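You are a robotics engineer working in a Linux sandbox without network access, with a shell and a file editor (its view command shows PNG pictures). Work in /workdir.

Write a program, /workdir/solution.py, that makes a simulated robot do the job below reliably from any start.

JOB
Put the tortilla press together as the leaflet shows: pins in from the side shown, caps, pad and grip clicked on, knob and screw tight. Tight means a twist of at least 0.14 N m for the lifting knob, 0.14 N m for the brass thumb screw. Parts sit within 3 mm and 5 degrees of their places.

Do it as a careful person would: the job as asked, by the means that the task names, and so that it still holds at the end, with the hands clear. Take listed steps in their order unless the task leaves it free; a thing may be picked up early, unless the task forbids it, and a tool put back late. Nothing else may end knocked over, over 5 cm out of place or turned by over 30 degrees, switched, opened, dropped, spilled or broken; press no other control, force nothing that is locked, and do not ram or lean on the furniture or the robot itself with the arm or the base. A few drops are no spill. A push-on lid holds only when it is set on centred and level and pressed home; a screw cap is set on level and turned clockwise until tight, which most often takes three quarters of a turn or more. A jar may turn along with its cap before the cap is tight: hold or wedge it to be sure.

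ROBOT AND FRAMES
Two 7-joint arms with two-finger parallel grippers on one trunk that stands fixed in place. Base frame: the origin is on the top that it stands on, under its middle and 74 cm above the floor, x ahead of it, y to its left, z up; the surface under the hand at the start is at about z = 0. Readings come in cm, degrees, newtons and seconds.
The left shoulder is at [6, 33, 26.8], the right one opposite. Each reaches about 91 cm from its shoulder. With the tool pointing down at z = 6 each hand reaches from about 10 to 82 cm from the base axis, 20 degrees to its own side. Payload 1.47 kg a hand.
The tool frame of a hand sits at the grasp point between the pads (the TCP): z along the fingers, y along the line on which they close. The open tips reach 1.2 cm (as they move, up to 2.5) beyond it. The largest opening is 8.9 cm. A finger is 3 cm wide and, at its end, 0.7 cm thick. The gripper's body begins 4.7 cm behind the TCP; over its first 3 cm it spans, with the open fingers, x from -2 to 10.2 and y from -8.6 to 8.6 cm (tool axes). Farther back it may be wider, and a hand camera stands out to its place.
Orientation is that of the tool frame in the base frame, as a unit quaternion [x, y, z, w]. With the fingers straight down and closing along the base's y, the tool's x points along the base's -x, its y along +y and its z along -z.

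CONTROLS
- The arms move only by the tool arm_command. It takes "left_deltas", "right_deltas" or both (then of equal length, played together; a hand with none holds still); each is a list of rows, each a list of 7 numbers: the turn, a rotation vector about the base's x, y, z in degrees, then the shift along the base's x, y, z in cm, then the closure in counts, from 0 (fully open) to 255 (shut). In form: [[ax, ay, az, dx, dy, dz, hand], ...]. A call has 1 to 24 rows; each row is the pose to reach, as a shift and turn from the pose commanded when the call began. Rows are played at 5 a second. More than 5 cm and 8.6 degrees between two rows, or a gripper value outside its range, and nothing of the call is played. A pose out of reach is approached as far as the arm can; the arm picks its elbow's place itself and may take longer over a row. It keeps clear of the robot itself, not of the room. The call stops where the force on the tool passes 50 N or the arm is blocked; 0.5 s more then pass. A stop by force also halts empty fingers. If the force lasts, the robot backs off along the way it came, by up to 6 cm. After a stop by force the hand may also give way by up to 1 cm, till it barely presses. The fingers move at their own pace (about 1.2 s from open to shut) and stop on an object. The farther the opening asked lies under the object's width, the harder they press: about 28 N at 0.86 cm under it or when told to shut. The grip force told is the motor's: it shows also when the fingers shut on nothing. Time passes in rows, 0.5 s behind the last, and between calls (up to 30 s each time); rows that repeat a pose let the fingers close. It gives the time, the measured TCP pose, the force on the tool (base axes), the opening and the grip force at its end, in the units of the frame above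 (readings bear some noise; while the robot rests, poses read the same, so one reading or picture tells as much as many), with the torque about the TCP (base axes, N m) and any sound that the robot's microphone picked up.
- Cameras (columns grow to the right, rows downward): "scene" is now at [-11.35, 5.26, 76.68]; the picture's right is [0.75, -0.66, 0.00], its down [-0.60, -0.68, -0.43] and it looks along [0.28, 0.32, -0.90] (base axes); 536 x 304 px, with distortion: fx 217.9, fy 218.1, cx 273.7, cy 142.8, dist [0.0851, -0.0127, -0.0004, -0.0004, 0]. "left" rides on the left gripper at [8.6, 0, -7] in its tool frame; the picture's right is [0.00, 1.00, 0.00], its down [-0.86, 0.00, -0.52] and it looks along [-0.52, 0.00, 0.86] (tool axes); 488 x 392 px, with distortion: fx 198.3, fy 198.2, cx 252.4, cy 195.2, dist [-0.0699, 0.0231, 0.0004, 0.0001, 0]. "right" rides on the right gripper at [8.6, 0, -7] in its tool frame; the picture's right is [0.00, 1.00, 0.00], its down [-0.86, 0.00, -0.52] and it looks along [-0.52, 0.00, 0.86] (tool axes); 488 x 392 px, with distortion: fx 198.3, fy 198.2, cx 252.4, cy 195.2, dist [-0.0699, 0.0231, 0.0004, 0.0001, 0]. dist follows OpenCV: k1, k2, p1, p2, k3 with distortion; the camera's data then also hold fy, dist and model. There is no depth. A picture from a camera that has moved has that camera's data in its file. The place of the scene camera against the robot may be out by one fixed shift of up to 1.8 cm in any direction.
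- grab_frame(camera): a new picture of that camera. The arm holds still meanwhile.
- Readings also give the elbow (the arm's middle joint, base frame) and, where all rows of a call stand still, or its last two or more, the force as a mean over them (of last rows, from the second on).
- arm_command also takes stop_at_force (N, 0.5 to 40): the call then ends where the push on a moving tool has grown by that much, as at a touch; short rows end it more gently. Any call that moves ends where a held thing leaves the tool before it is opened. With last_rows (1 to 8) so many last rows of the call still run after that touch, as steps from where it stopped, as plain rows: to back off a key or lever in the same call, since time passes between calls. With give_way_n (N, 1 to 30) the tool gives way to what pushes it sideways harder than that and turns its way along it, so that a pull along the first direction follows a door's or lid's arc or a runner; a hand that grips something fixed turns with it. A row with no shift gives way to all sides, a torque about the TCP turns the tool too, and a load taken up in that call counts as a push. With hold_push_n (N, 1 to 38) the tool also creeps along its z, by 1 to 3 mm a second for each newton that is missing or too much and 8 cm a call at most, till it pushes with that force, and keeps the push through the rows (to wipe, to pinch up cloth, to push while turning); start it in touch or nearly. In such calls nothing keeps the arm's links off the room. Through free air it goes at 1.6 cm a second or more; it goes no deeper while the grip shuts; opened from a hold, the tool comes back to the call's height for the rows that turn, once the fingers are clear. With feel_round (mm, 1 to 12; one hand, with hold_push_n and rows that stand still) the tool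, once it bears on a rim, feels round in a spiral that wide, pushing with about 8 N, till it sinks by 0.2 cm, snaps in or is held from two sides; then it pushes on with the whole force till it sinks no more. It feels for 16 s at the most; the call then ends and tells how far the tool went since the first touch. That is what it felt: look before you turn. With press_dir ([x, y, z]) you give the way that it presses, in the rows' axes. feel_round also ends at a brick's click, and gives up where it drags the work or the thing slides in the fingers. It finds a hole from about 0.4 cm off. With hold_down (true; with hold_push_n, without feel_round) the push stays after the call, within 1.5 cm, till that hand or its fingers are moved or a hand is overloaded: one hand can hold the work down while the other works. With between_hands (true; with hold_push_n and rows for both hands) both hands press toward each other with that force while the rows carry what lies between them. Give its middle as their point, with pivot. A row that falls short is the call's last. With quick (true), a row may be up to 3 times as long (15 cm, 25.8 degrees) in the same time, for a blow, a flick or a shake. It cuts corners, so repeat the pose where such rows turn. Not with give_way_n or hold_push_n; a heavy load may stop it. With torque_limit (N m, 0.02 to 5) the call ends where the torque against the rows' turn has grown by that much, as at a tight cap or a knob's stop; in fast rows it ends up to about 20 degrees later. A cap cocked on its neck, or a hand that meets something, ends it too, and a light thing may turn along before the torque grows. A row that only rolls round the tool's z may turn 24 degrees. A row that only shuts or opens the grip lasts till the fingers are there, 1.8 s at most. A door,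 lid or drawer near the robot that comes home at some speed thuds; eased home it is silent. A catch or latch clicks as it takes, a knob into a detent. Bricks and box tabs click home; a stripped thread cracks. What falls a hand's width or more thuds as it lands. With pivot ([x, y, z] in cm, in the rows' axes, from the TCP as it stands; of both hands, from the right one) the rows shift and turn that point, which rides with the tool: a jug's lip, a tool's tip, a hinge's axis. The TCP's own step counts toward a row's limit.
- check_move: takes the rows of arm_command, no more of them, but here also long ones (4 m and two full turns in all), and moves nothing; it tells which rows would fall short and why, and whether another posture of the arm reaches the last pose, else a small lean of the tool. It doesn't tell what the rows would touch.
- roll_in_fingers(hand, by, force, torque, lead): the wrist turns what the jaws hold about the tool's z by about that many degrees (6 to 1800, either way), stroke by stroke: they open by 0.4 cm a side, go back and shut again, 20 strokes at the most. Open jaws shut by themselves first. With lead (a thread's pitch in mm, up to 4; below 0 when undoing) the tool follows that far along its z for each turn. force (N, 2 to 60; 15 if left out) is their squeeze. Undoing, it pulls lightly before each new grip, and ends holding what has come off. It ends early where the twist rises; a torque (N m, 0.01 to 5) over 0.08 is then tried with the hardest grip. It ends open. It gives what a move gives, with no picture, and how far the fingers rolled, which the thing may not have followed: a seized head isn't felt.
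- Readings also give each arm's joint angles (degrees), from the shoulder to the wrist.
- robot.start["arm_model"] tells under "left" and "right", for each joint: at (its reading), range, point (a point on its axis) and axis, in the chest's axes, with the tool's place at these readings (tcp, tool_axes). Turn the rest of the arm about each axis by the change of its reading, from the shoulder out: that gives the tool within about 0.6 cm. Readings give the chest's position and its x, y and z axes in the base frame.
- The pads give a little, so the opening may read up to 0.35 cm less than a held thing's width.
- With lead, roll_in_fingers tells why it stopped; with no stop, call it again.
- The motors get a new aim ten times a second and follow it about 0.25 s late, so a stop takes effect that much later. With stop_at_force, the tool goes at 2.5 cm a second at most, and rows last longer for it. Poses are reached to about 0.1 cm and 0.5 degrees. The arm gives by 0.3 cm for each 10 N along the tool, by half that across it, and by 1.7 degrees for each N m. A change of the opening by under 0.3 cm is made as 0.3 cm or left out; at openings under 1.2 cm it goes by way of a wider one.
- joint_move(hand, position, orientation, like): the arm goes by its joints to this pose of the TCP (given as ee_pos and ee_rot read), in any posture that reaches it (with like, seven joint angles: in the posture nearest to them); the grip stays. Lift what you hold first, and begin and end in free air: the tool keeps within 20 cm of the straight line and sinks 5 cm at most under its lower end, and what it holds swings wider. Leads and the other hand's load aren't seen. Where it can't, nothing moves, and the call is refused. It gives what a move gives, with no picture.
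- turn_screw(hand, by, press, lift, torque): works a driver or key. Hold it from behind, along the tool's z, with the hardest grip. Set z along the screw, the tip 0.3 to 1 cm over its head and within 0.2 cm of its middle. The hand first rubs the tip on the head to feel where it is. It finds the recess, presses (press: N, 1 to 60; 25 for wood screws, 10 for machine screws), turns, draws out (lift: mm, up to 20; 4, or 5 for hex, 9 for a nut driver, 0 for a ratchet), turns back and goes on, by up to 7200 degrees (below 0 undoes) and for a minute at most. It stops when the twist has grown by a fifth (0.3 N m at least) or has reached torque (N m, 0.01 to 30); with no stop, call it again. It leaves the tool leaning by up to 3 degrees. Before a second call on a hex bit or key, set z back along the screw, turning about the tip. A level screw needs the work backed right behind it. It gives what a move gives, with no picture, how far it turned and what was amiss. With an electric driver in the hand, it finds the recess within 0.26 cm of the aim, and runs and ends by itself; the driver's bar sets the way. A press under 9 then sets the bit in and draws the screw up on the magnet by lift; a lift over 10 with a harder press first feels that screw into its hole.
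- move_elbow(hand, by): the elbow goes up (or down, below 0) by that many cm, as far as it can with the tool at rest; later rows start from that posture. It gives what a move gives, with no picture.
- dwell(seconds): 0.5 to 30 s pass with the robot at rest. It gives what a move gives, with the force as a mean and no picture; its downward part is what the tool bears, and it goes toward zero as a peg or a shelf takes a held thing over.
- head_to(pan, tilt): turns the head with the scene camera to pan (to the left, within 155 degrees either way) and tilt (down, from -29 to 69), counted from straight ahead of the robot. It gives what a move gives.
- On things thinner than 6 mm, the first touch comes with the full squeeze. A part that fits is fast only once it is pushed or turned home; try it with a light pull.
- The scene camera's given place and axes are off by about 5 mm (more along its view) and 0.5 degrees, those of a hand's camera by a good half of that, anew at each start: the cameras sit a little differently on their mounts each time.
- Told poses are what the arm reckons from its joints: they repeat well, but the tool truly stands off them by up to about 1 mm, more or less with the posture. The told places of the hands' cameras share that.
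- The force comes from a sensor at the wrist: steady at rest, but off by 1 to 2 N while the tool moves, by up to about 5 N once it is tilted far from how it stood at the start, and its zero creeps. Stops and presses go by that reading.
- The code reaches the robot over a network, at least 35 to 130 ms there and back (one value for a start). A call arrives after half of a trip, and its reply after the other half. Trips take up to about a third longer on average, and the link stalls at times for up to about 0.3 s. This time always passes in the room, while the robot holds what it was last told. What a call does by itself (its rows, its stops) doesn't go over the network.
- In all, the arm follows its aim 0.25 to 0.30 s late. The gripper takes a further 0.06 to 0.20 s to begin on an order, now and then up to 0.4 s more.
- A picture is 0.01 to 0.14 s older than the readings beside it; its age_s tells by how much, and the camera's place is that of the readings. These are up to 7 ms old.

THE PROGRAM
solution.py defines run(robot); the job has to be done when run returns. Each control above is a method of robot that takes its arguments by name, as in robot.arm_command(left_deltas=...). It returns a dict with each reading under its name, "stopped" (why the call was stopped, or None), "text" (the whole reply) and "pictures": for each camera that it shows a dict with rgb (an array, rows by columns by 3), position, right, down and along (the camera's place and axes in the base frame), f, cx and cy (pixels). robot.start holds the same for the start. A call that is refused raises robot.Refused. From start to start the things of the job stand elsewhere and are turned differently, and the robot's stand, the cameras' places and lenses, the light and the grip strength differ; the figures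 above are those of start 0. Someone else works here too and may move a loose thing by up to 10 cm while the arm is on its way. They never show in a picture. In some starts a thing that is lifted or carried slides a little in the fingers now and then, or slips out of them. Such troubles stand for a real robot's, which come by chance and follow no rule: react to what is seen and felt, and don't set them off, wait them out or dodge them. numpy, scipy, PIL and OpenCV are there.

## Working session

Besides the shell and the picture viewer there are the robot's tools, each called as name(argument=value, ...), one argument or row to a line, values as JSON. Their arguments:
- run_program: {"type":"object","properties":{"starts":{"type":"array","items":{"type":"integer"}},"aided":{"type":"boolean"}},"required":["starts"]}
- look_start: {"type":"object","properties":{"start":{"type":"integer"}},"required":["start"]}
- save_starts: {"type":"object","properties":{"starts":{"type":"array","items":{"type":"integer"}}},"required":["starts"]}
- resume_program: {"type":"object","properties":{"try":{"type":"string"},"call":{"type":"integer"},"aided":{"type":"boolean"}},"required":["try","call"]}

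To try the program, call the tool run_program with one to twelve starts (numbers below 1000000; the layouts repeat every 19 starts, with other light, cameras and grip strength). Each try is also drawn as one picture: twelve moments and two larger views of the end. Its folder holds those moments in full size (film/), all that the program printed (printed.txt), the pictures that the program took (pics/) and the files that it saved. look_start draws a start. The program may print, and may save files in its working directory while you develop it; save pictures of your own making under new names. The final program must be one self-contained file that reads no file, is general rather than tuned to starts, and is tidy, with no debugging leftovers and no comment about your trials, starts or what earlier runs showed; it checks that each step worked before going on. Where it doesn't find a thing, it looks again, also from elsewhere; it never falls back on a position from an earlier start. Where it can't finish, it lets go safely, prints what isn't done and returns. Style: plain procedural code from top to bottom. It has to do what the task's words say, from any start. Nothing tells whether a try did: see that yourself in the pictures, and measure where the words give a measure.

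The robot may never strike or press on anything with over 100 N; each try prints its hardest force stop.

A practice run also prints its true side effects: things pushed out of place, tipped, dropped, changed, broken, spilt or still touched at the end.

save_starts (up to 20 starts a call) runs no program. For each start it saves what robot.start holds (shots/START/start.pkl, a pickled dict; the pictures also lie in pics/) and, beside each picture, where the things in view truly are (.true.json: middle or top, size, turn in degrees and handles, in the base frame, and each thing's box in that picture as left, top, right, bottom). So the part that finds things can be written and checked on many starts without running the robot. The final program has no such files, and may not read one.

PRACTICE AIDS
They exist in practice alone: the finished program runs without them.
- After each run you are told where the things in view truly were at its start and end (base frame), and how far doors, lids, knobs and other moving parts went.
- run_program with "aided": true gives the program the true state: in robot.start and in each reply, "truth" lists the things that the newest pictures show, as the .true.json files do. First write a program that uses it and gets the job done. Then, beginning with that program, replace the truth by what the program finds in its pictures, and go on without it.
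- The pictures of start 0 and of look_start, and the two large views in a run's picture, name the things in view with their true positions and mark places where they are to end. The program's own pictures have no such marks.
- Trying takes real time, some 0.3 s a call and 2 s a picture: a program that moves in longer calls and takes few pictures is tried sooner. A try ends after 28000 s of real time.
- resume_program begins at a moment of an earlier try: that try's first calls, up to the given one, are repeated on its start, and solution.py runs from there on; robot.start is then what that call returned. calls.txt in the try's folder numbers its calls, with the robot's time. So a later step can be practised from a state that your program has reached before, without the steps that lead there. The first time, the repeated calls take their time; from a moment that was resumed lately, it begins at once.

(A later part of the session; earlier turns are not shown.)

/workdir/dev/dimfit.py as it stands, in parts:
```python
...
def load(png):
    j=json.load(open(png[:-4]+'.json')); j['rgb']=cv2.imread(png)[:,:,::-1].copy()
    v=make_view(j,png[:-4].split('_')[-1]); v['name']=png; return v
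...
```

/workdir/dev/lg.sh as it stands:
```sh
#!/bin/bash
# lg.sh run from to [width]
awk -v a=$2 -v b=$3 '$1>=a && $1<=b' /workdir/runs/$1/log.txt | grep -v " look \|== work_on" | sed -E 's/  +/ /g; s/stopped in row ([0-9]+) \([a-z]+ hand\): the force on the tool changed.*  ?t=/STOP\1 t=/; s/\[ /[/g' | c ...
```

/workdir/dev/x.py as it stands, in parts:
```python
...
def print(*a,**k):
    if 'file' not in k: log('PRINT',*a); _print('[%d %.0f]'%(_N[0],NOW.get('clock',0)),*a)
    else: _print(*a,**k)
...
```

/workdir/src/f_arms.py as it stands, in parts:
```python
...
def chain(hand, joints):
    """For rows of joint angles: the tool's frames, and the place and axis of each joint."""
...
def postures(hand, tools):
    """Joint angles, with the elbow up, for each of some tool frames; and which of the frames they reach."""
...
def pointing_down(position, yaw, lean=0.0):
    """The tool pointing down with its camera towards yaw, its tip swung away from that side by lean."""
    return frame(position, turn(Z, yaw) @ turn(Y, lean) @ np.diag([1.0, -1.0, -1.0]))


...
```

```bash
cd /workdir && grep -n "blocked\|force stop\|50 N\|passed" runs/041_*/log.txt | cut -c1-260; sed -n 12,17p runs/041_start50/calls.txt; ls runs/041_start50; dev/lg.sh 041_start53 400 480 175 | grep -v "travelled\| joint\|refit base True"
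```

```text
runs/041_start50/log.txt:11:  13   19.9     . arm_c r [37.4, -23.53, 35.15] F [-0.6  0.  -0.2] gap 2.0 stopped in row 12 (right hand): the arm was blocked (forearm on someth  t=23.2
runs/041_start50/log.txt:12:  15   24.3     . joint r [37.23, -23.72, 35.1] F [-0.4  0.  -0.3] gap 2.0 stopped (right hand): the arm was blocked; the commanded pose is now t  t=26.1
runs/041_start50/log.txt:16:  16   26.1     . arm_c r [34.86, -19.63, 34.69] F [-0.5 -0.6  0.1] gap 2.0 stopped in row 3 (right hand): the arm was blocked (forearm on somethi  t=27.4
runs/041_start52/log.txt:11:  13   19.1     . arm_c r [37.31, -23.97, 35.17] F [-0.1 -0.2 -0.2] gap 1.99 stopped in row 12 (right hand): the arm was blocked (forearm on someth  t=23.1
runs/041_start53/log.txt:38:  34   78.5     . arm_c l [41.83, 38.06, 3.22] F [ 4.7  0.4 -0.2] gap 5.8 stopped in row 8 (left hand): the force on the tool passed its limit a  t=80.5
12 20.0 s grab_frame
13 23.2 s arm_command
14 24.3 s arm_command
15 26.1 s joint_move
16 27.4 s arm_command
17 28.4 s arm_command
calls.txt
film
film.png
log.pkl
log.txt
pics
printed.txt
solution.py
 400 906.3 loose lever mark 0.93 [23.66 36.85 2.98] x-82.1 z[-0.03 -0.02 1. ] ERR [-0.13 -0.02 -0.33] yaw -0.1
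 403 910.3 push left 0.06 lim 6 at [29.99 37.61 8.71]
 405 912.7 closed on lever gap 1.40 at [30.1 37.65 8.69] x7.7 z[0.2 0.04 -0.98]
 406 914.1 push left 0.05 lim 10 at [30.05 37.65 10.19]
 406 914.1 set_down 
 410 923.5 push left 0.08 lim 4 at [4.72 59.34 5.35]
 412 926.1 let go
 412 926.1 find lever
 420 937.7 search lever mark 1.16 [4.85 51.87 1.12] x0.7 z[-0. 0.19 0.98] ERR [0.04 -0.01 -0.16] yaw -0.3 cpu 2.1
 420 937.7 fetch lever
 420 937.7 way_to_seat left cost 2.4 start-tool [4.75 59.77 4.96] x90.7 z[0. -0.19 -0.98] goal-tool [30.33 37.74 8.9 ] x7.6 z[0. 0. -1.]
 422 942.4 loose lever mark 1.58 [4.92 51.91 0.77] x1.0 z[-0.01 0.16 0.99] ERR [0.06 0.03 -0.22] yaw -0.0
 424 943.7 loose lever mark 1.49 [4.92 51.84 0.62] x1.0 z[-0.01 0.16 0.99] ERR [0.07 -0.04 -0.37] yaw -0.0
 428 948.6 push left 0.05 lim 6 at [4.78 59.56 4.68]
 429 950.0 closed on lever gap 1.40 at [4.79 59.55 4.67] x91.2 z[0.01 -0.17 -0.99]
 430 951.4 push left 0.06 lim 10 at [4.73 59.56 6.18]
 430 951.4 deliver lever
 435 957.2 load share 0.76 n5 moved [-0.09 -0.01 -0. ] turned [0. 0. -0.] ERR [-0.12 -0.07 -0.37] yaw 0.3 TAKEN ERR [-0.03 -0.07 -0.37] yaw 0.2 s0 0.76
 436 960.1 push left 0.07 lim 6 at [30.44 37.7 11.68]
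 438 963.9 push left 0.05 lim 3 at [30.43 37.77 10.18]
 439 966.3 push left 0.06 lim 5 at [30.36 37.75 8.79]
 441 968.7 let go
 446 972.4 refit lever True share 0.81 col 0.16 [23.46 36.77 3.21] x-82.1 z[-0.01 -0.01 1. ] ERR [-0.11 -0.07 -0.25] yaw -0.1
 446 972.4 make_room 3.0
 446 972.4 roomier 0 from [32.93 38.07 0. ] x-82.4 z[0. 0. 1.] cramp 0.5
 446 972.4 roomier 0 from [32.93 38.07 0. ] x-82.4 z[0. 0. 1.] cramp 0.5
 446 972.4 way_to_shove base None
 446 972.4 fetch front pin
 446 972.4 way_to_seat left cost 4.9 start-tool [17. 16.57 3.97] x-90.1 z[-0.17 0. -0.98] goal-tool [23.11 41.6 5.47] x-82.4 z[-0.17 -0.02 -0.98]
 451 980.5 refit board True share 0.96 col 0.66 [28. 13.77 0. ] x-90.7 z[0. 0. 1.] ERR [0. -0.03 0. ] yaw -0.7
 451 980.5 loose front pin mark 1.33 [16.57 7.43 2.1 ] x95.8 z[-0. 1. -0.] ERR [-0.05 0.08 -0. ] tilt 90/90
 453 981.9 loose front pin mark 0.96 [16.63 7.44 2.1 ] x93.4 z[-0.01 1. -0. ] ERR [-0.03 0.09 -0. ] tilt 90/90
 456 986.0 push left 0.08 lim 6 at [16.78 16.53 3.91]
 458 988.4 closed on front pin gap 1.60 at [16.89 16.57 3.97] x-89.3 z[-0.18 -0.01 -0.98]
 459 990.0 push left 0.06 lim 10 at [16.88 16.57 5.53]
 459 990.0 deliver front pin
 463 995.2 load share 0.81 n5 moved [-0.02 -0.01 0. ] turned [0. -0. -0.] ERR [0.05 -0.01 0.05] tilt 90/90 TAKEN ERR [0.05 -0.02 0.05] tilt 90/90 s0 0.70
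 464 998.2 push left 0.10 lim 6 at [21.99 49.35 5.43]
 467 1003.1 push left 0.06 lim 6 at [22.17 47.91 5.54]
 468 1003.1 . arm_c l [23.09, 41.62, 5.53] F [2.1 3.8 -0.6] gap 1.6 t=1007.3
 468 1007.3 push left 0.07 lim 6 at [23.09 41.62 5.53]
 470 1010.9 let go
 474 1014.2 refit front pin True share 0.77 col 0.50 [23.96 32.53 3.6 ] x97.6 z[-0.13 0.99 -0.01] ERR [-0.12 0.04 0.07] tilt 90/90
 474 1014.2 out_of_seat front pin -0.07
 474 1014.2 make_room 3.0
 474 1014.2 roomier 0 from [32.92 38.11 0. ] x-82.5 z[0. 0. 1.] cramp 0.6
 474 1014.2 roomier 0 from [32.92 38.11 0. ] x-82.5 z[0. 0. 1.] cramp 0.6
 474 1014.2 way_to_shove base None
 474 1014.2 fetch front cap
 474 1014.2 way_to_seat right cost 3.6 start-tool [16.46 3.17 3.7 ] x89.3 z[0. 0. -1.] goal-tool [24.16 31.08 5.7 ] x97.5 z[-0. 0. -1.]
 479 1026.1 refit board True share 1.00 col 0.44 [28.04 13.74 0. ] x-90.2 z[0. 0. 1.] ERR [0.04 -0.06 0. ] yaw -0.2
 479 1026.1 loose front cap mark 1.80 [16.66 5.72 1.6 ] x89.4 z[-0. -1. 0.] ERR [-0.04 -0.07 -0. ] tilt 90/90
```

View /workdir/runs/041_start50/film.png

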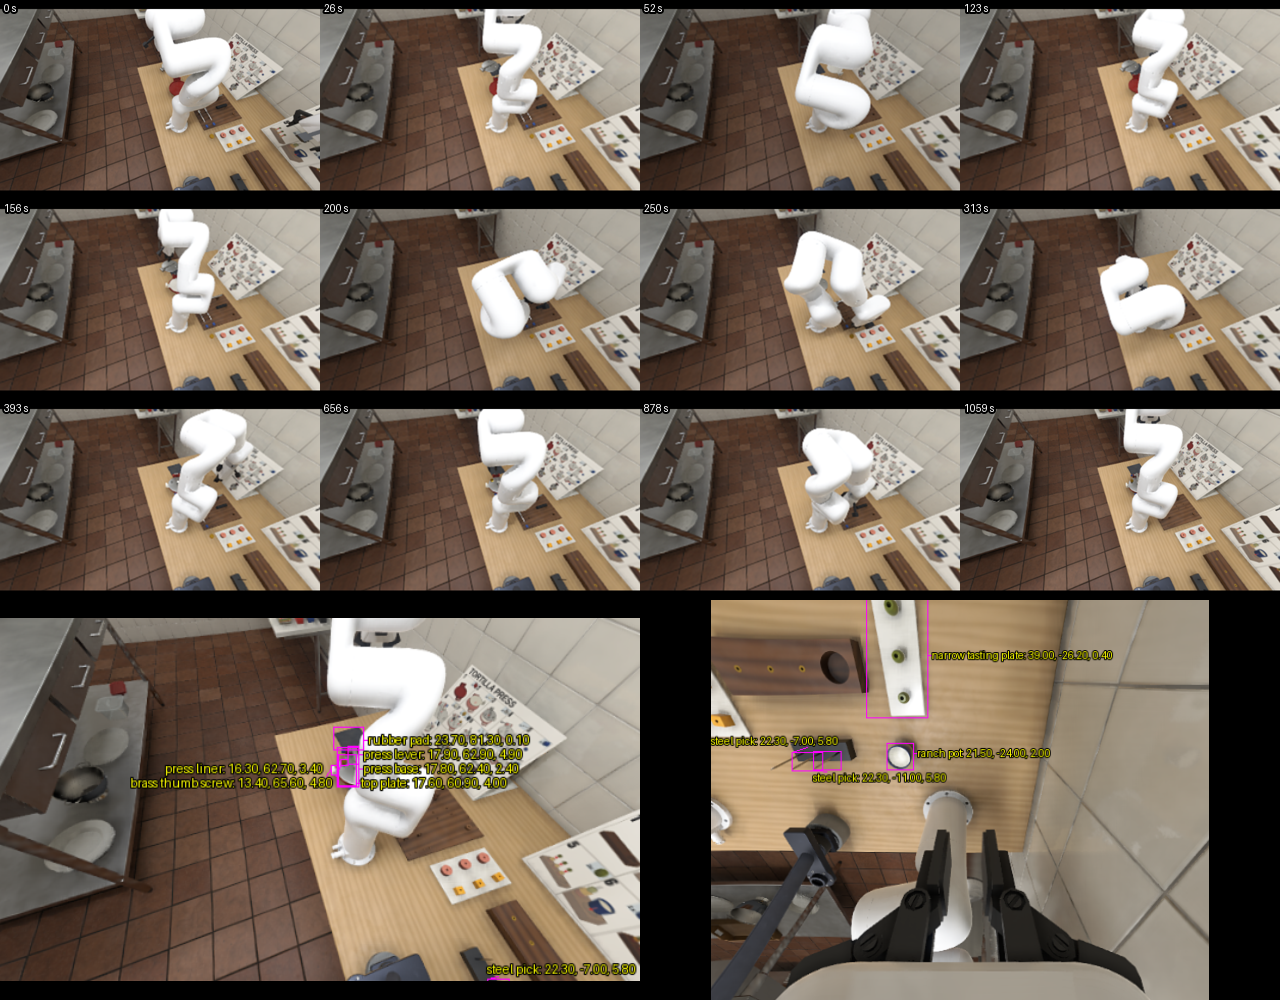

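```bash
cd /workdir && grep -c "blocked" runs/03[2-8]*/log.txt | grep -v ":0"; grep -h "blocked" runs/03[2-8]*/log.txt | cut -c1-140 | head; cat > solution.py <<'E'
def run(robot):
    s=robot.start
    print(s['text'][:900])
    for k in s:
        if k.startswith('right'): print(k,s[k])
E
```

```text
runs/032_start12/log.txt:1
runs/032_start14/log.txt:8
runs/036_start14/log.txt:1
runs/038_start31/log.txt:1
runs/038_start33/log.txt:1
  13   19.5     . arm_c r [37.38, -23.62, 35.14] F [ 0.   0.1 -0.1] gap 2.0 stopped in row 12 (right hand): the arm was blocked (forearm on 
  13   19.3     . arm_c r [37.54, -23.43, 35.1] F [0.  0.  0.2] gap 2.0 stopped in row 12 (right hand): the arm was blocked (forearm on some
 142  250.3     . arm_c r [38.85, -27.18, 35.11] F [0.  0.1 0. ] gap 1.96 stopped in row 13 (right hand): the arm was blocked; the commanded
 212  365.9     . arm_c r [40.03, -20.76, 34.97] F [ 0.1  0.1 -0.1] gap 1.96 stopped in row 11 (right hand): the arm was blocked (forearm on
 274  472.9     . arm_c r [37.49, -23.63, 35.17] F [0.2 0.  0. ] gap 2.04 stopped in row 12 (right hand): the arm was blocked (forearm on so
 338  583.4     . arm_c r [38.35, -27.94, 35.17] F [ 0.2 -0.1 -0.1] gap 2.0 stopped in row 13 (right hand): the arm was blocked (forearm on 
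 400  690.4     . arm_c r [40.05, -20.83, 34.94] F [ 0.1 -0.3 -0.1] gap 2.0 stopped in row 11 (right hand): the arm was blocked (forearm on 
 464  802.0     . arm_c r [37.45, -23.4, 35.11] F [ 0.1 -0.4  0. ] gap 2.0 stopped in row 12 (right hand): the arm was blocked (forearm on s
 528  914.6     . arm_c r [38.37, -27.91, 35.1] F [ 0.1 -0.2 -0.3] gap 2.0 stopped in row 13 (right hand): the arm was blocked; the commande
  13   19.3     . arm_c r [37.47, -23.54, 35.16] F [-0.1  0.   0.4] gap 2.0 stopped in row 12 (right hand): the arm was blocked (forearm on 
```

resume_program(
  try="041_start50",
  call=13,
)

```text
start 50: the program ran to its end; ended at 23 s after 0 calls; force stops 0; side effects: none; picture: runs/042_start50/film.png
truly, at the start (base frame, cm): press base middle [17.2, 59.1, 2.4], turned 169.0 degrees; press liner middle [40.9, 76.2, 1.2], turned -84.0 degrees; top plate middle [18.7, 86.7, 1.6], turned 110.0 degrees; press lever middle [32.7, 41.5, 3.3], turned -90.0 degrees; hinge pin middle [22.6, 32.2, 2.1], turned -180.0 degrees; hinge pin middle [27.6, 32.2, 2.1], turned -180.0 degrees; pin cap middle [22.6, 25.1, 1.6], turned 180.0 degrees; pin cap middle [27.6, 25.1, 1.6], turned 180.0 degrees; lever pad middle [11.9, 42.6, 0.7], turned -22.0 degrees; brass thumb screw middle [21.9, 18.7, 1.3], turned 163.0 degrees; lever grip middle [39.7, 34.8, 1.9], turned -90.0 degrees; cheese cube middle [42.0, 11.3, 1.7], turned -82.0 degrees; cheese cube middle [35.5, 11.3, 1.7], turned -90.0 degrees; skewer leaflet middle [63.4, -7.0, 13.3], turned -90.0 degrees; sausage slice middle [42.0, 17.3, 1.5], turned -82.0 degrees; skewer stand middle [37.5, -7.0, 1.5], turned -90.0 degrees
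truly, at the end (base frame, cm): press base middle [17.2, 59.1, 2.4], turned 169.0 degrees; press liner middle [40.9, 76.2, 1.2], turned -84.0 degrees; top plate middle [18.7, 86.7, 1.6], turned 110.0 degrees; press lever middle [32.7, 41.5, 3.3], turned -90.0 degrees; hinge pin middle [22.6, 32.2, 2.1], turned -180.0 degrees; hinge pin middle [27.6, 32.2, 2.1], turned -180.0 degrees; pin cap middle [22.6, 25.1, 1.6], turned 180.0 degrees; pin cap middle [27.6, 25.1, 1.6], turned 180.0 degrees; lever pad middle [11.9, 42.6, 0.7], turned -22.0 degrees; brass thumb screw middle [21.9, 18.7, 1.3], turned 163.0 degrees; lever grip middle [39.7, 34.8, 1.9], turned -90.0 degrees; narrow tasting plate middle [39.0, -26.2, 0.4], turned -90.0 degrees; steel pick middle [22.3, -11.0, 5.8], turned -90.0 degrees; ranch pot middle [21.5, -24.0, 2.0], turned -90.0 degrees; steel pick middle [22.3, -7.0, 5.8], turned -90.0 degrees; skewer stand middle [37.5, -7.0, 1.5], turned -90.0 degrees
clock: 23.2
left_ee_pos: [26.0, 77.02, 38.08]
left_ee_rot: [0.82, 0.572, 0.0, 0.0]
left_force: [0.6, -0.1, 0.1]
left_moment: [0.02, 0.11, -0.01]
left_finger_gap: 8.88
left_gripper_force: 0.0
left_joint angles: [-68.6, 2.1, 3.1, 89.3, -0.1, 88.5, 4.3]
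left_elbow: [8.6, 38.79, 55.87]
right_ee_pos: [37.38, -23.51, 35.13]
right_ee_rot: [0.998, 0.026, 0.042, 0.046]
right_force: [-0.6, 0.0, -0.2]
right_moment: [0.0, -0.08, 0.02]
right_finger_gap: 2.0
right_gripper_force: 0.0
right_joint angles: [49.5, -34.1, -19.7, 125.9, -18.0, 85.4, 31.1]
right_elbow: [-0.7, -43.59, 53.79]
right joints allow a turn about the tool's z of: [240.0, -270.0]
the right forearm leant on something, up to 146 N
chest position: [-0.02, -0.02, 26.81]
chest axes: [[1.0, -0.0003, 0.0], [0.0003, 1.0, -0.0001], [0.0, 0.0001, 1.0]]
head pan, tilt: [71.7, 55.1]
hardest press of base, trunk or arm so far: 133 N
stops so far: 
right_ee_pos [37.38, -23.51, 35.13]
right_ee_rot [0.998, 0.026, 0.042, 0.046]
right_force [-0.6, 0.0, -0.2]
right_moment [0.0, -0.08, 0.02]
right_finger_gap 2.0
right_gripper_force 0.0
right_joint angles [49.5, -34.1, -19.7, 125.9, -18.0, 85.4, 31.1]
right_elbow [-0.7, -43.59, 53.79]
right joints allow a turn about the tool's z of [240.0, -270.0]
```

```bash
cd /workdir; dev/lg.sh 041_start53 24 45 220; cat runs/041_start53/printed.txt; python3 - <<'E'
import pickle,glob
for f in sorted(glob.glob('/workdir/shots/*/start.pkl'),key=lambda f:int(f.split('/')[-2])):
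    s=pickle.load(open(f,'rb')); print(f.split('/')[-2],s['right_ee_pos'],s['right_joint angles'],s['left_ee_pos'])
print(s['text'])
E
```

```text
 25 37.9 mount [-0.04 -0.04 -0.29] share 0.82
 25 37.9 search base mark 2.11 [29.81 38.07 -0.06] x-90.1 z[0. 0. 1.] ERR [-0.08 -0.03 0.18] yaw -0.1 cpu 4.0
 25 37.9 search board mark 2.62 [27.93 13.72 -0.12] x-90.1 z[0. 0. 1.] cpu 2.7
 25 37.9 search liner mark 1.94 [42.47 62.24 -0.01] x91.9 z[-0. 0. 1.] ERR [-0.08 -0.17 -0.01] yaw -0.1 cpu 3.9
 25 37.9 search plate mark 1.74 [11.43 56.72 0.04] x-87.8 z[-0. 0. 1.] ERR [0.02 -0.02 -0.08] yaw 0.2 cpu 7.3
 25 37.9 search pad mark 2.01 [47.4 19.4 -0.02] x-0.1 z[-0. -0. 1.] ERR [-0.2 -0. -0.02] tilt 0/0 cpu 2.8
 25 37.9 search knob mark 1.46 [48.6 12.67 -0.05] x-14.4 z[-0. 0. 1.] ERR [-0.2 -0.03 -0.1 ] tilt 0/0 cpu 4.8
 25 37.9 search screw mark 1.99 [50.45 1.07 -0.02] x0.0 z[-0. -0. 1.] ERR [-0.15 -0.03 -0.01] tilt 0/0 cpu 3.9
 25 37.9 make_room 1.5
 25 37.9 roomier [34.81 38.07 0. ] x-90.1 z[0. 0. 1.] 1.0 from [29.81 38.07 0. ] x-90.1 z[0. 0. 1.] cramp 4.7
 26 70.2 travelled left [39.76 38.04 11.41] x-0.2 z[-0. -0.01 -1. ] q[-55. -20. 48. 152. 22. 44. -26.]
 28 72.0 loose base mark 1.59 [29.84 37.99 0. ] x-90.0 z[0. 0. 1.] ERR [-0.06 -0.11 0.24] yaw 0.0
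 30 73.3 loose base mark 1.46 [29.82 37.99 0. ] x-90.0 z[0. 0. 1.] ERR [-0.08 -0.11 0.24] yaw 0.0
 31 75.5 push left 0.06 lim 6 at [39.71 37.95 3.38]
 33 76.5 . arm_c l [39.71, 37.98, 3.4] F [-3.3 -1.1 3.8] gap 5.8 t=78.5
 33 78.5 closed on base gap 5.80 at [39.71 37.98 3.4 ] x-0.1 z[-0. 0. -1.]
 34 78.5 . arm_c l [41.83, 38.06, 3.22] F [4.7 0.4 -0.2] gap 5.8 stopped in row 8 (left hand): the force on the tool passed its limit a t=80.5
 36 83.3 find base
 38 84.7 . joint l [41.62, 38.09, 17.96] F [0.2 0. -0.2] gap 7.68 t=86.5
 39 87.8 travelled left [37.49 38.03 20.32] x0.0 z[-0.18 0. -0.98] q[-8. -20. 0. 139. -2. 70. -7.]
 41 90.3 travelled left [34.66 42.84 20.36] x60.0 z[-0.09 -0.15 -0.98] q[-21. -25. -2. 144. 6. 69. 35.]
 43 94.8 travelled left [34.69 33.25 20.3 ] x-59.8 z[-0.09 0.15 -0.98] q[8. -31. -2. 149. -10. 68. -50.]
 44 94.8 search base mark 1.92 [31.61 38.1 -0.04] x-89.9 z[-0. -0. 1.] ERR [-0.09 0. 0.2 ] yaw 0.1 cpu 4.3
 44 94.8 fetch liner
 44 94.8 way_to_seat left cost 4.3 start-tool [42.15 71.54 2.98] x-178.1 z[0. -0. -1.] goal-tool [31.63 28.8 5.2 ] x0.1 z[0. 0. -1.]
[332 828] lever: the lever lies askew
[371 874] lever: the lever lies askew
[396 902] lever: the lever lies askew
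[577 1189] The press is put together.
[577 1189] cpu 105
0 [39.06, 2.94, 32.04] [42.9, 1.7, 4.6, 99.8, -0.1, 78.5, -132.5] [44.14, 46.46, 25.74]
1 [46.14, 2.65, 33.65] [36.1, 11.9, 6.5, 84.6, -1.6, 83.6, -137.5] [43.04, 39.9, 26.86]
2 [38.97, 3.71, 32.24] [43.9, 2.8, 4.3, 98.2, -0.2, 79.1, -131.8] [38.95, 50.89, 28.26]
3 [38.82, 5.24, 33.33] [44.4, 4.9, 5.2, 93.8, -0.4, 81.3, -130.4] [41.17, 49.19, 31.31]
4 [46.29, -0.67, 25.86] [26.4, 8.2, 13.3, 102.3, -2.0, 69.8, -139.9] [39.69, 53.45, 35.97]
5 [46.11, 2.9, 29.04] [33.6, 12.0, 9.3, 92.0, -1.9, 76.2, -136.8] [37.36, 49.18, 33.47]
6 [46.07, 3.8, 25.18] [36.3, 13.6, 7.0, 96.0, -1.6, 70.5, -136.4] [36.27, 45.05, 31.89]
7 [38.47, 7.39, 35.8] [47.6, 8.5, 4.0, 85.3, -0.6, 86.2, -128.4] [41.43, 47.51, 25.19]
8 [45.7, -7.31, 26.24] [27.4, -0.5, 5.5, 111.8, 0.1, 68.8, -147.1] [40.93, 32.02, 27.6]
9 [42.32, -18.85, 29.74] [81.1, -28.9, -48.6, 122.3, -21.7, 78.5, -139.2] [36.99, 12.84, 32.42]
10 [46.18, 2.67, 33.8] [36.1, 12.3, 6.5, 83.7, -1.5, 84.2, -137.4] [40.48, 49.67, 32.41]
11 [41.17, -20.97, 28.59] [78.9, -33.9, -47.7, 126.8, -24.7, 78.6, -138.5] [43.24, 16.51, 26.13]
12 [46.26, 1.72, 34.22] [35.8, 10.9, 5.8, 84.9, -1.3, 84.2, -138.4] [6.89, 73.06, 32.23]
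13 [45.94, 5.73, 25.96] [39.5, 15.8, 5.4, 91.8, -1.6, 72.4, -134.8] [42.37, 43.51, 30.48]
14 [46.13, 3.31, 28.82] [36.2, 12.6, 6.7, 91.5, -1.5, 76.1, -137.0] [6.83, 73.05, 35.98]
15 [46.08, 4.36, 26.73] [37.7, 14.0, 6.1, 92.9, -1.5, 73.1, -136.0] [38.53, 51.2, 30.82]
16 [46.25, 2.08, 33.68] [32.6, 11.4, 9.8, 85.2, -2.0, 83.5, -137.6] [41.93, 44.96, 33.8]
17 [38.87, 4.8, 30.27] [44.3, 4.2, 4.9, 99.7, -0.4, 76.1, -130.8] [41.06, 52.38, 35.94]
18 [39.01, -3.32, 31.54] [38.0, -7.0, 3.7, 110.2, 0.5, 76.8, -138.5] [46.9, 40.95, 25.04]
clock: 0.0
left_ee_pos: [46.9, 40.95, 25.04]
left_ee_rot: [-0.001, 1.0, -0.001, -0.001]
left_force: [0.0, 0.0, 0.0]
left_moment: [0.0, 0.0, 0.0]
left_finger_gap: 8.88
left_gripper_force: 0.1
left_joint angles: [-36.9, -11.9, 24.1, 124.7, 5.3, 66.3, 164.7]
left_elbow: [6.21, 30.5, 56.51]
right_ee_pos: [39.01, -3.32, 31.54]
right_ee_rot: [0.0, 1.0, 0.0, 0.0]
right_force: [0.0, 0.0, 0.0]
right_moment: [0.0, 0.0, 0.0]
right_finger_gap: 8.88
right_gripper_force: 0.1
right_joint angles: [38.0, -7.0, 3.7, 110.2, 0.5, 76.8, -138.5]
right_elbow: [7.11, -31.7, 56.51]
chest position: [-0.0, -0.01, 26.81]
chest axes: [[1.0, 0.0004, 0.0], [-0.0004, 1.0, 0.0], [0.0, 0.0, 1.0]]
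head pan, tilt: [29.0, 62.4]
```

```bash
cd /workdir && dev/lg.sh 041_start58 146 240 150 | grep -v " joint\|refit base True\|arm_c" | head -50; echo; dev/lg.sh 041_start54 104 134 170 | grep -v " joint\|refit base True"
```

```text
 146 260.4 travelled left [42.41 24.83 10.32] x-3.1 z[0. 0.05 -1. ] q[-23. -8. 37. 146. 2. 40. 9.]
 148 262.0 refit back cap True share 0.97 col 0.88 [42.38 23.21 3.56] x86.6 z[-0.06 -1. 0. ] ERR [-0.07 0.02 0.06] tilt 90/90
 148 262.0 out_of_seat back cap -0.03
 148 262.0 refit back pin True share 0.87 col 0.68 [42.27 22.11 3.6 ] x85.8 z[0.07 1. -0.01] ERR [0.01 -0.06 0.05] tilt 91/90
 148 262.0 out_of_seat back pin 0.17
 150 266.2 push left 0.09 lim 6 at [42.47 24.96 5.43]
 162 294.4 PRINT back cap: the back cap has not clicked
 165 300.9 travelled left [42.82 31. 10.19] x-93.7 z[-0. 0. -1.] q[18. -7. -15. 148. -3. 39. -88.]
 167 302.5 refit back pin True share 0.95 col 0.62 [42.38 22.04 3.59] x-92.8 z[0.07 1. 0. ] ERR [-0.02 -0.22 0.1 ] tilt 90/90
 167 302.5 out_of_seat back pin 0.13
 171 315.4 travelled right [42.62 24.92 10.33] x-3.6 z[0.01 0.05 -1. ] q[57. 49. 1. 66. 1. 62. 61.]
 173 317.0 refit back cap True share 0.84 col 0.82 [42.36 23.26 3.57] x86.7 z[-0.06 -1. 0.01] ERR [-0.09 -0.03 0.08] tilt 90/90
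 173 317.0 out_of_seat back cap -0.06
 173 317.0 refit back pin True share 0.76 col 0.70 [42.29 22.21 3.6 ] x86.8 z[0.06 1. -0.01] ERR [-0.12 -0.05 0.07] tilt 90/90
 173 317.0 out_of_seat back pin 0.26
 175 321.4 push left 0.03 lim 6 at [42.43 24.93 5.39]
 187 349.6 PRINT back cap: the back cap has not clicked
 193 365.5 travelled left [42.8 31.03 10.67] x-93.4 z[-0. -0. -1.] q[-10. -8. 13. 147. 3. 40. -92.]
 194 365.5 refit back pin True share 0.90 col 0.62 [42.41 22.1 3.6 ] x-92.6 z[0.06 1. 0. ] ERR [-0.01 -0.16 0.1 ] tilt 90/90
 194 365.5 out_of_seat back pin 0.13
 195 369.4 travelled left [42.6 24.9 10.4] x176.4 z[0. 0.05 -1. ] q[2. -6. 12. 146. -2. 40. -168.]
 197 371.0 refit back cap True share 0.77 col 0.88 [42.64 23.23 3.53] x82.9 z[-0.04 -1. 0. ] ERR [0.21 -0.06 0.03] tilt 90/90
 197 371.0 out_of_seat back cap -0.06
 197 371.0 refit back pin True share 0.98 col 0.73 [42.67 22.14 3.59] x-92.5 z[0.04 1. 0. ] ERR [0.17 -0.11 0.1 ] tilt 90/90
 197 371.0 out_of_seat back pin 0.22
 201 377.4 push left 0.05 lim 6 at [42.83 24.95 5.36]
 213 405.9 PRINT back cap: the back cap has not clicked
 214 409.3 travelled left [42.96 31.01 10.19] x-91.9 z[0. 0. -1.] q[-6. -7. 9. 148. 2. 39. -90.]
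 216 410.9 refit back pin True share 0.89 col 0.70 [42.45 22.26 3.6 ] x86.4 z[0.07 1. -0.01] ERR [0.05 0. 0.08] tilt 90/90
 216 410.9 out_of_seat back pin 0.32
 218 414.8 push left 0.10 lim 6 at [42.94 31.43 5.2 ]
 220 417.3 closed on back pin gap 1.53 at [43.01 31.34 5.2 ] x-93.2 z[-0. -0. -1.]
 221 418.9 push left 0.19 lim 6 at [42.97 30.91 5.23]
 223 422.0 let go
 228 436.8 travelled right [42.58 24.88 10.4 ] x176.4 z[0. 0.05 -1. ] q[59. 49. -3. 66. 4. 63. -121.]
 230 438.6 refit back cap True share 0.84 col 0.93 [42.48 22.9 3.55] x-90.3 z[-0.06 -1. -0. ] ERR [0.03 0.02 0.05] tilt 90/90
 230 438.6 out_of_seat back cap 0.29
 230 438.6 refit back pin True share 0.82 col 0.63 [42.49 21.74 3.62] x87.6 z[0.05 1. -0.01] ERR [0.03 -0.12 0.09] tilt 90/90
 230 438.6 out_of_seat back pin -0.20
 232 442.8 push left 0.05 lim 6 at [42.66 24.89 5.34]

 105 188.2 push left 0.06 lim 6 at [41.45 39.53 5.29]
 106 192.3 push left 0.12 lim 6 at [41.9 33.19 5.13]
 108 194.9 let go
 110 197.2 travelled left [41.89 33.17 10.2 ] x-86.1 z[0. 0. -1.] q[27. -10. -27. 150. -8. 39. -80.]
 112 198.2 refit back pin True share 0.41 col 0.54 [42.4 25. 3.6] x91.2 z[-0.04 1. -0. ] ERR [-0. 0.95 0.09] tilt 90/90
 112 198.2 out_of_seat back pin 0.86
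 115 202.7 push left 0.04 lim 6 at [41.91 34.08 5.22]
 116 204.1 closed on back pin gap 1.52 at [41.91 34.08 5.22] x-86.7 z[0. -0. -1.]
 117 204.1 . arm_c l [41.9, 34.07, 5.22] F [0.5 0.1 0. ] gap 1.52 STOP3 t=205.3
 118 205.3 . arm_c l [41.9, 34.07, 5.22] F [0.5 0.4 -0.1] gap 1.52 STOP3 t=206.6
 118 206.6 push left 1.14 lim 6 at [41.9 34.07 5.22]
 120 209.1 let go
 120 209.1 PRINT back pin: the back pin does not go home
 123 213.3 travelled left [41.96 33.23 10.18] x-86.4 z[-0. 0. -1.] q[0. -9. -0. 150. -0. 39. -87.]
 125 214.3 refit back pin True share 0.52 col 0.54 [42.47 24.35 3.6 ] x84.8 z[-0.04 1. -0. ] ERR [0.07 0.29 0.08] tilt 90/90
 125 214.3 out_of_seat back pin 0.14
 125 214.3 make_room 3.0
 125 214.3 roomier 0 from [32.67 27.94 0. ] x-86.6 z[0. 0. 1.] cramp 2.3
 125 214.3 roomier 0 from [32.67 27.94 0. ] x-86.6 z[0. 0. 1.] cramp 2.3
 125 214.3 way_to_shove base None
 125 214.3 fetch back cap
 125 214.3 way_to_seat left cost 3.3 start-tool [27.46 -5.93 3.7 ] x90.5 z[-0. 0. -1.] goal-tool [42.59 22.68 5.7 ] x93.4 z[-0. 0. -1.]
 127 221.6 travelled left [27.44 -5.92 11.75] x90.4 z[0. 0. -1.] q[28. 5. 34. 131. -4. 44. 155.]
 129 222.5 refit board True share 0.88 col 0.67 [33.79 4.85 0. ] x-89.5 z[0. 0. 1.] ERR [0.09 -0.05 0. ] yaw -0.5
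 129 222.5 loose back cap mark 1.70 [27.48 -3.24 1.6 ] x90.0 z[0.01 -1. 0. ] ERR [-0.01 -0.03 -0. ] tilt 90/90
 131 223.9 loose back cap mark 1.80 [27.48 -3.25 1.6 ] x90.0 z[0. -1. 0.] ERR [-0.01 -0.04 -0. ] tilt 90/90
 132 226.0 push left 0.07 lim 6 at [27.44 -6.07 3.69]
 133 227.4 closed on back cap gap 1.55 at [27.43 -6.06 3.69] x90.3 z[-0. -0. -1.]
 134 228.8 push left 0.09 lim 10 at [27.52 -6.05 5.21]
 134 228.8 deliver back cap
```

```bash
cd /workdir && dev/lg.sh 041_start55 440 480 190 | grep -v " joint\|refit base True\|travelled"; echo; dev/lg.sh 041_start61 184 204 170 | grep -v " joint\|refit base True"
```

```text
 440 1029.2 closed on grip gap 1.84 at [40.65 24.87 3.97] x176.3 z[0.26 -0.01 -0.97]
 441 1030.8 push left 0.07 lim 10 at [40.68 24.86 5.41]
 441 1030.8 deliver grip
 447 1046.7 load share 0.67 n5 moved [-0.05 -0.01 0.01] turned [0. 0. 0.] ERR [-0.15 0.03 -0.13] tilt 90/92 TAKEN ERR [-0.2 0.04 -0.13] tilt 90/92 s0 0.67
 447 1046.7 refit lever True share 0.81 col 0.26 [22.02 50.7 3.61] x-102.3 z[-0. 0. 1.] ERR [-0.06 0.05 0.06] yaw -0.3
 448 1049.7 push left 0.09 lim 6 at [44.98 45.71 8.88]
 449 1049.7 refit lever True share 0.81 col 0.19 [22. 50.67 3.61] x-102.2 z[-0. 0. 1.] ERR [-0.07 0.02 0.06] yaw -0.2
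 452 1053.1 . arm_c l [44.11, 45.93, 9.07] F [1.3 0.3 0.2] gap 1.84 STOP11 t=1055.9
 453 1058.3 push left 0.15 lim 10 at [43.05 46.09 8.81]
 454 1058.3 . arm_c l [41.27, 46.57, 9.23] F [-0.6 0.4 -0.2] gap 2.12 STOP8 t=1060.5
 455 1060.5 . arm_c l [41.08, 46.65, 9.33] F [-0.6 0.4 -0.3] gap 2.12 STOP4 t=1061.9
 456 1061.9 . arm_c l [40.97, 46.75, 9.51] F [-0.9 0.6 -0.6] gap 2.12 STOP4 t=1063.2
 456 1063.2 push left 3.41 lim 12 at [40.97 46.75 9.51]
 457 1065.8 PRINT grip: the grip stops short of its seat
 457 1065.8 deliver grip
 460 1067.8 load share 0.70 n5 moved [-0.04 -0.01 0.01] turned [0. 0. 0.] ERR [-0.12 -0.01 -0.07] tilt 90/92 TAKEN ERR [-0.17 0. -0.07] tilt 90/92 s0 0.70
 460 1067.8 refit lever True share 0.93 col 0.23 [22.05 50.66 3.62] x-102.0 z[-0. 0. 1.] ERR [-0.13 -0.07 0.07] yaw -0.0
 461 1070.2 push left 0.03 lim 6 at [45.07 45.73 8.99]
 462 1070.2 refit lever True share 0.91 col 0.19 [22.05 50.68 3.62] x-102.1 z[-0. 0. 1.] ERR [-0.12 -0.06 0.08] yaw -0.1
 463 1070.2 . arm_c l [44.11, 46.06, 9.28] F [0.9 0.6 0.3] gap 2.12 STOP13 t=1073.8
 464 1073.8 . arm_c l [44.1, 46.05, 9.36] F [0.8 0. 0.7] gap 2.12 STOP7 t=1075.7
 464 1075.7 push left 1.05 lim 10 at [44.1 46.05 9.36]
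 467 1078.2 . arm_c l [44.09, 46.02, 9.58] F [0.4 0.1 0.2] gap 2.12 STOP13 t=1081.4
 468 1081.4 . arm_c l [44.07, 46.02, 9.69] F [1. 0. 0.3] gap 2.12 STOP6 t=1083.1
 468 1083.1 push left 1.03 lim 10 at [44.07 46.02 9.69]
 471 1089.1 push left 0.04 lim 10 at [43.09 46.16 8.67]
 472 1089.1 . arm_c l [40.46, 46.83, 9.15] F [-2.7 0.8 -0.8] gap 2.12 STOP10 t=1091.7
 473 1091.7 . arm_c l [40.16, 46.94, 9.49] F [-1.1 0.6 -0.8] gap 2.12 STOP5 t=1093.2
 474 1093.2 . arm_c l [39.76, 47.05, 9.72] F [-1.4 0.5 -0.3] gap 2.12 STOP5 t=1094.7
 475 1096.7 push left 0.08 lim 12 at [37.69 47.33 8.89]
 477 1099.0 let go
 480 1101.3 refit lever False share 0.73 col 0.00 [22. 50.64 3.6 ] x-101.6 z[0. 0. 1.] ERR [-0.06 0.08 0.04] yaw 0.4
 480 1101.3 refit grip True share 0.93 col 0.77 [34.8 47.93 6.81] x-11.9 z[0.98 -0.21 -0.02] ERR [0.01 0.01 0.05] tilt 91/90
 480 1101.3 out_of_seat grip 0.64

 185 341.6 push left 0.07 lim 4 at [38.15 27.6 7.61]
 187 344.3 let go
 190 348.3 travelled left [38.14 27.58 13.99] x-10.7 z[-0. -0. -1.] q[11. -21. -2. 153. -1. 48. -1.]
 192 349.7 refit plate True share 0.94 col 0.94 [38.09 27.58 2.48] x79.5 z[-0. 0. 1.] ERR [-0.08 0.05 -0.04] yaw 0.5
 192 349.7 refit pad False share 0.73 col -0.01 [38.09 27.58 4.64] x79.5 z[-0. 0. 1.] ERR [-0.01 -0.02 -0.16] tilt 0/0
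 192 349.7 LOSE pad is not on its seat marks 0
 192 349.7 PRINT pad: the pad is not on its seat
 192 349.7 find pad
 193 352.2 travelled left [42.98 30.36 20.34] x30.0 z[-0.15 -0.09 -0.98] q[4. -11. -3. 131. 5. 68. 29.]
 195 355.5 travelled left [40.84 22.74 20.32] x-59.9 z[-0.09 0.15 -0.98] q[17. -13. 3. 134. -6. 67. -37.]
 198 361.1 travelled left [38.11 33.23 20.28] x89.8 z[0. -0.17 -0.98] q[-10. -27. 3. 147. 13. 62. 76.]
 199 361.1 refit pad True share 0.83 col 0.19 [38.13 27.62 4.86] x79.5 z[-0. 0. 1.] ERR [0.02 0.03 0.06] tilt 0/0
 202 371.9 travelled right [37.73 27.15 14.01] x49.5 z[0.11 0.13 -0.98] q[64. 39. -2. 79. -2. 52. 14.]
 204 374.1 refit plate True share 0.89 col 0.92 [38.2 27.6 2.47] x79.3 z[0. 0. 1.] ERR [0.04 0.07 -0.05] yaw 0.3
 204 374.1 refit pad True share 0.89 col 0.52 [38.17 27.64 4.78] x79.3 z[0. 0. 1.] ERR [0.07 0.04 -0.02] tilt 0/0
 204 374.1 out_of_seat pad 0.15
```

```bash
cd /workdir && for k in pad knob screw lever plate liner grip "back cap" "front cap" "back pin" "front pin" board; do echo -n "$k: "; grep -h "refit $k " runs/038_*/log.txt runs/041_*/log.txt | sed -E "s/.*refit $k (True|False) share ([0-9.]+) col ([-0-9.]+).*/\1 \2 \3/" | awk '{c=$3>0.4?0.4:$3; print $2+c, $1,$2,$3}' | sort -n | head -5 | awk '{printf "%s/%s/%s  ", substr($2,1,1),$3,$4}'; echo; done; grep -h "loose " runs/038_*/log.txt runs/041_*/log.txt | sed -E 's/.*loose (.*) mark ([0-9.]+).*ERR (.*)/\2 \1 \3/' | sort -n | head -12
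```

```text
pad: F/0.73/-0.01  T/0.71/0.07  T/0.65/0.14  T/0.72/0.08  T/0.73/0.08  
knob: T/0.81/0.22  T/0.65/0.66  T/0.74/0.32  T/0.68/0.58  T/0.70/0.82  
screw: T/0.86/0.88  T/0.87/0.90  T/0.87/0.90  T/0.87/0.91  T/0.88/0.88  
lever: F/0.46/0.18  F/0.47/0.18  F/0.59/0.06  F/0.64/0.01  F/0.67/0.00  
plate: T/0.61/0.97  T/0.72/0.71  T/0.73/0.96  T/0.74/0.93  T/0.74/0.93  
liner: T/0.90/0.87  T/0.90/0.87  T/0.90/0.88  T/0.91/0.88  T/0.92/0.87  
grip: T/0.80/0.71  T/0.81/0.68  T/0.82/0.74  T/0.84/0.72  T/0.84/0.76  
back cap: T/0.68/0.85  T/0.70/0.86  T/0.77/0.88  T/0.79/0.89  T/0.81/0.85  
front cap: T/0.75/0.70  T/0.81/0.74  T/0.82/0.85  T/0.83/0.89  T/0.83/0.90  
back pin: T/0.38/0.73  T/0.40/0.57  T/0.41/0.54  T/0.44/0.50  T/0.45/0.55  
front pin: T/0.47/0.50  T/0.52/0.54  T/0.52/0.59  T/0.53/0.52  T/0.53/0.57  
board: T/0.92/0.13  T/0.84/0.23  T/1.00/0.14  T/0.76/0.72  T/0.85/0.33  
0.61 back pin [ 0.06  0.02 -0.  ] tilt 90/90
0.62 front pin [ 0.04  0.04 -0.  ] tilt 90/90
0.63 pad [-1.53 -9.5   0.04] tilt 0/0
0.71 back pin [ 0.    0.07 -0.  ] tilt 90/90
0.78 front pin [-0.03 -0.   -0.  ] tilt 90/90
0.79 back pin [ 0.04  0.06 -0.  ] tilt 90/90
0.79 screw [-0.1   0.07 -0.  ] tilt 0/0
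0.81 screw [-0.05 -0.06  0.06] tilt 0/0
0.82 back pin [ 0.09  0.11 -0.  ] tilt 90/90
0.83 back pin [-0.07  0.08 -0.  ] tilt 90/90
0.83 lever [-0.19 -0.09 -0.48] yaw -0.7
0.86 lever [-0.25 -0.07 -0.33] yaw -0.2
```

```bash
cd /workdir && for f in runs/038_*/log.txt runs/041_*/log.txt; do awk -v f=$f '/== work_on/{w=$5" "$6} /refit lever/{ c=$9>0.4?0.4:$9; if ($7+c<0.86) print substr(f,6,11),$1,w,$5,$7,$9,$(NF-5),$(NF-4),$(NF-3),$(NF-2),$(NF-1),$NF}' $f; done | cut -c1-120
```

```text
038_start17 580 grip  False 0.71 0.03 [ 0.08 -0.04 0.04] yaw -0.1
038_start20 379 grip  False 0.59 0.06 ERR [-0. -0.01 0.04] yaw -0.8
038_start20 390 grip  False 0.67 0.00 [ 0.1 -0.01 0.04] yaw 0.2
038_start21 539 grip  True 0.74 -0.00 ERR [-0.07 -0.2 0.03] yaw 0.2
038_start23 500 grip  False 0.47 0.18 ERR [-0.01 -0.14 0.04] yaw 0.8
038_start23 502 grip  False 0.46 0.18 ERR [-0.01 -0.14 0.04] yaw 0.8
038_start36 451 grip  True 0.79 0.00 ERR [0.1 0.02 0.06] yaw 0.4
038_start38 392 grip  True 0.80 0.05 ERR [-0.03 0.15 0.02] yaw -0.3
041_start53 371 lever  True 0.67 0.15 ERR [-0.17 -0.1 -0.37] yaw -0.8
041_start53 543 grip  False 0.74 0.00 ERR [0.12 0.11 0.04] yaw -0.6
041_start55 480 grip  False 0.73 0.00 ERR [-0.06 0.08 0.04] yaw 0.4
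041_start56 410 grip  True 0.83 0.00 [ 0.11 -0.09 0.02] yaw -0.2
041_start57 406 grip  False 0.73 0.00 ERR [0.11 0.12 0.04] yaw -0.4
041_start58 489 grip  True 0.77 0.04 ERR [-0.06 -0.04 0.04] yaw 0.5
041_start59 414 grip  False 0.64 0.01 ERR [-0.02 0. 0.04] yaw -0.3
041_start60 391 grip  True 0.74 0.02 ERR [0.02 0.11 0.05] yaw 0.2
041_start61 423 grip  True 0.78 0.01 ERR [-0.17 -0.01 0.03] yaw -0.2
```

```bash
cd /workdir && python3 - <<'E'
exec(open('dev/rl.py').read())
for p,yaw,lean in [((30,-14,34),10,-15),((19,-5,34),10,-15),((30,12,34),10,-15),((41,-12,34),10,-5),((28,2,34),10,8),((32,12,34),10,-15),((46,-35,38),0,0),((26,-38,36),0,0),((46,-12,34),-15,-5),((51,-12,34),-40,-5),((38,2,34),60,8),((42,12,34),60,-15),((33,2,34),35,8)]:
    T=pointing_down(p,yaw,lean); q,ok=postures('right',T[None]); print(p,q[0].round(0),ok,chain('right',q)[1][0,3].round(1))
E
cat runs/042_start50/printed.txt | head -30 | tail -12
```

```text
(30, -14, 34) [ 43. -45.   1. 140.  -8.  73.  35.] [ True] [ -6.6 -44.4  51.2]
(19, -5, 34) [ 73. -40.   2. 135. -13.  78.  66.] [ True] [  1.5 -47.   52.7]
(30, 12, 34) [ 67.  -1.   0. 103. -13.  71.  61.] [ True] [  7.8 -28.7  56.2]
(41, -12, 34) [ 32. -18.   0. 118.  -2.  75.  22.] [ True] [  2.7 -35.   56.3]
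(28, 2, 34) [ 55.  -8.  -0. 106.   6.  87.  44.] [ True] [  6.7 -32.1  56.5]
(32, 12, 34) [ 65.   0.  -0. 101. -13.  70.  59.] [ True] [  8.3 -28.   56.1]
(46, -35, 38) [ -3. -14.  -0. 107.  -0.  87.  -3.] [ True] [  3.9 -32.9  56.5]
(26, -38, 36) [-14. -52.   0. 135.   0.  97. -14.] [ True] [-13.4 -28.1  48.8]
(46, -12, 34) [ 29.  -8.   0. 108.  -4.  76.  45.] [ True] [  6.8 -32.5  56.6]
(51, -12, 34) [27.  2. -0. 97. -5. 79. 68.] [ True] [ 11.5 -30.2  55.9]
(38, 2, 34) [ 48.   6.  -0.  90.  -2.  92. -12.] [ True] [ 11.6 -26.7  55.4]
(42, 12, 34) [ 50.   7.   0.  94.   3.  64. -10.] [ True] [ 11.6 -26.2  55.2]
(33, 2, 34) [51. -0. -0. 98.  2. 90. 16.] [ True] [  9.1 -29.1  56.1]
the right forearm leant on something, up to 146 N
chest position: [-0.02, -0.02, 26.81]
chest axes: [[1.0, -0.0003, 0.0], [0.0003, 1.0, -0.0001], [0.0, 0.0001, 1.0]]
head pan, tilt: [71.7, 55.1]
hardest press of base, trunk or arm so far: 133 N
stops so far: 
right_ee_pos [37.38, -23.51, 35.13]
right_ee_rot [0.998, 0.026, 0.042, 0.046]
right_force [-0.6, 0.0, -0.2]
right_moment [0.0, -0.08, 0.02]
right_finger_gap 2.0
right_gripper_force 0.0
```

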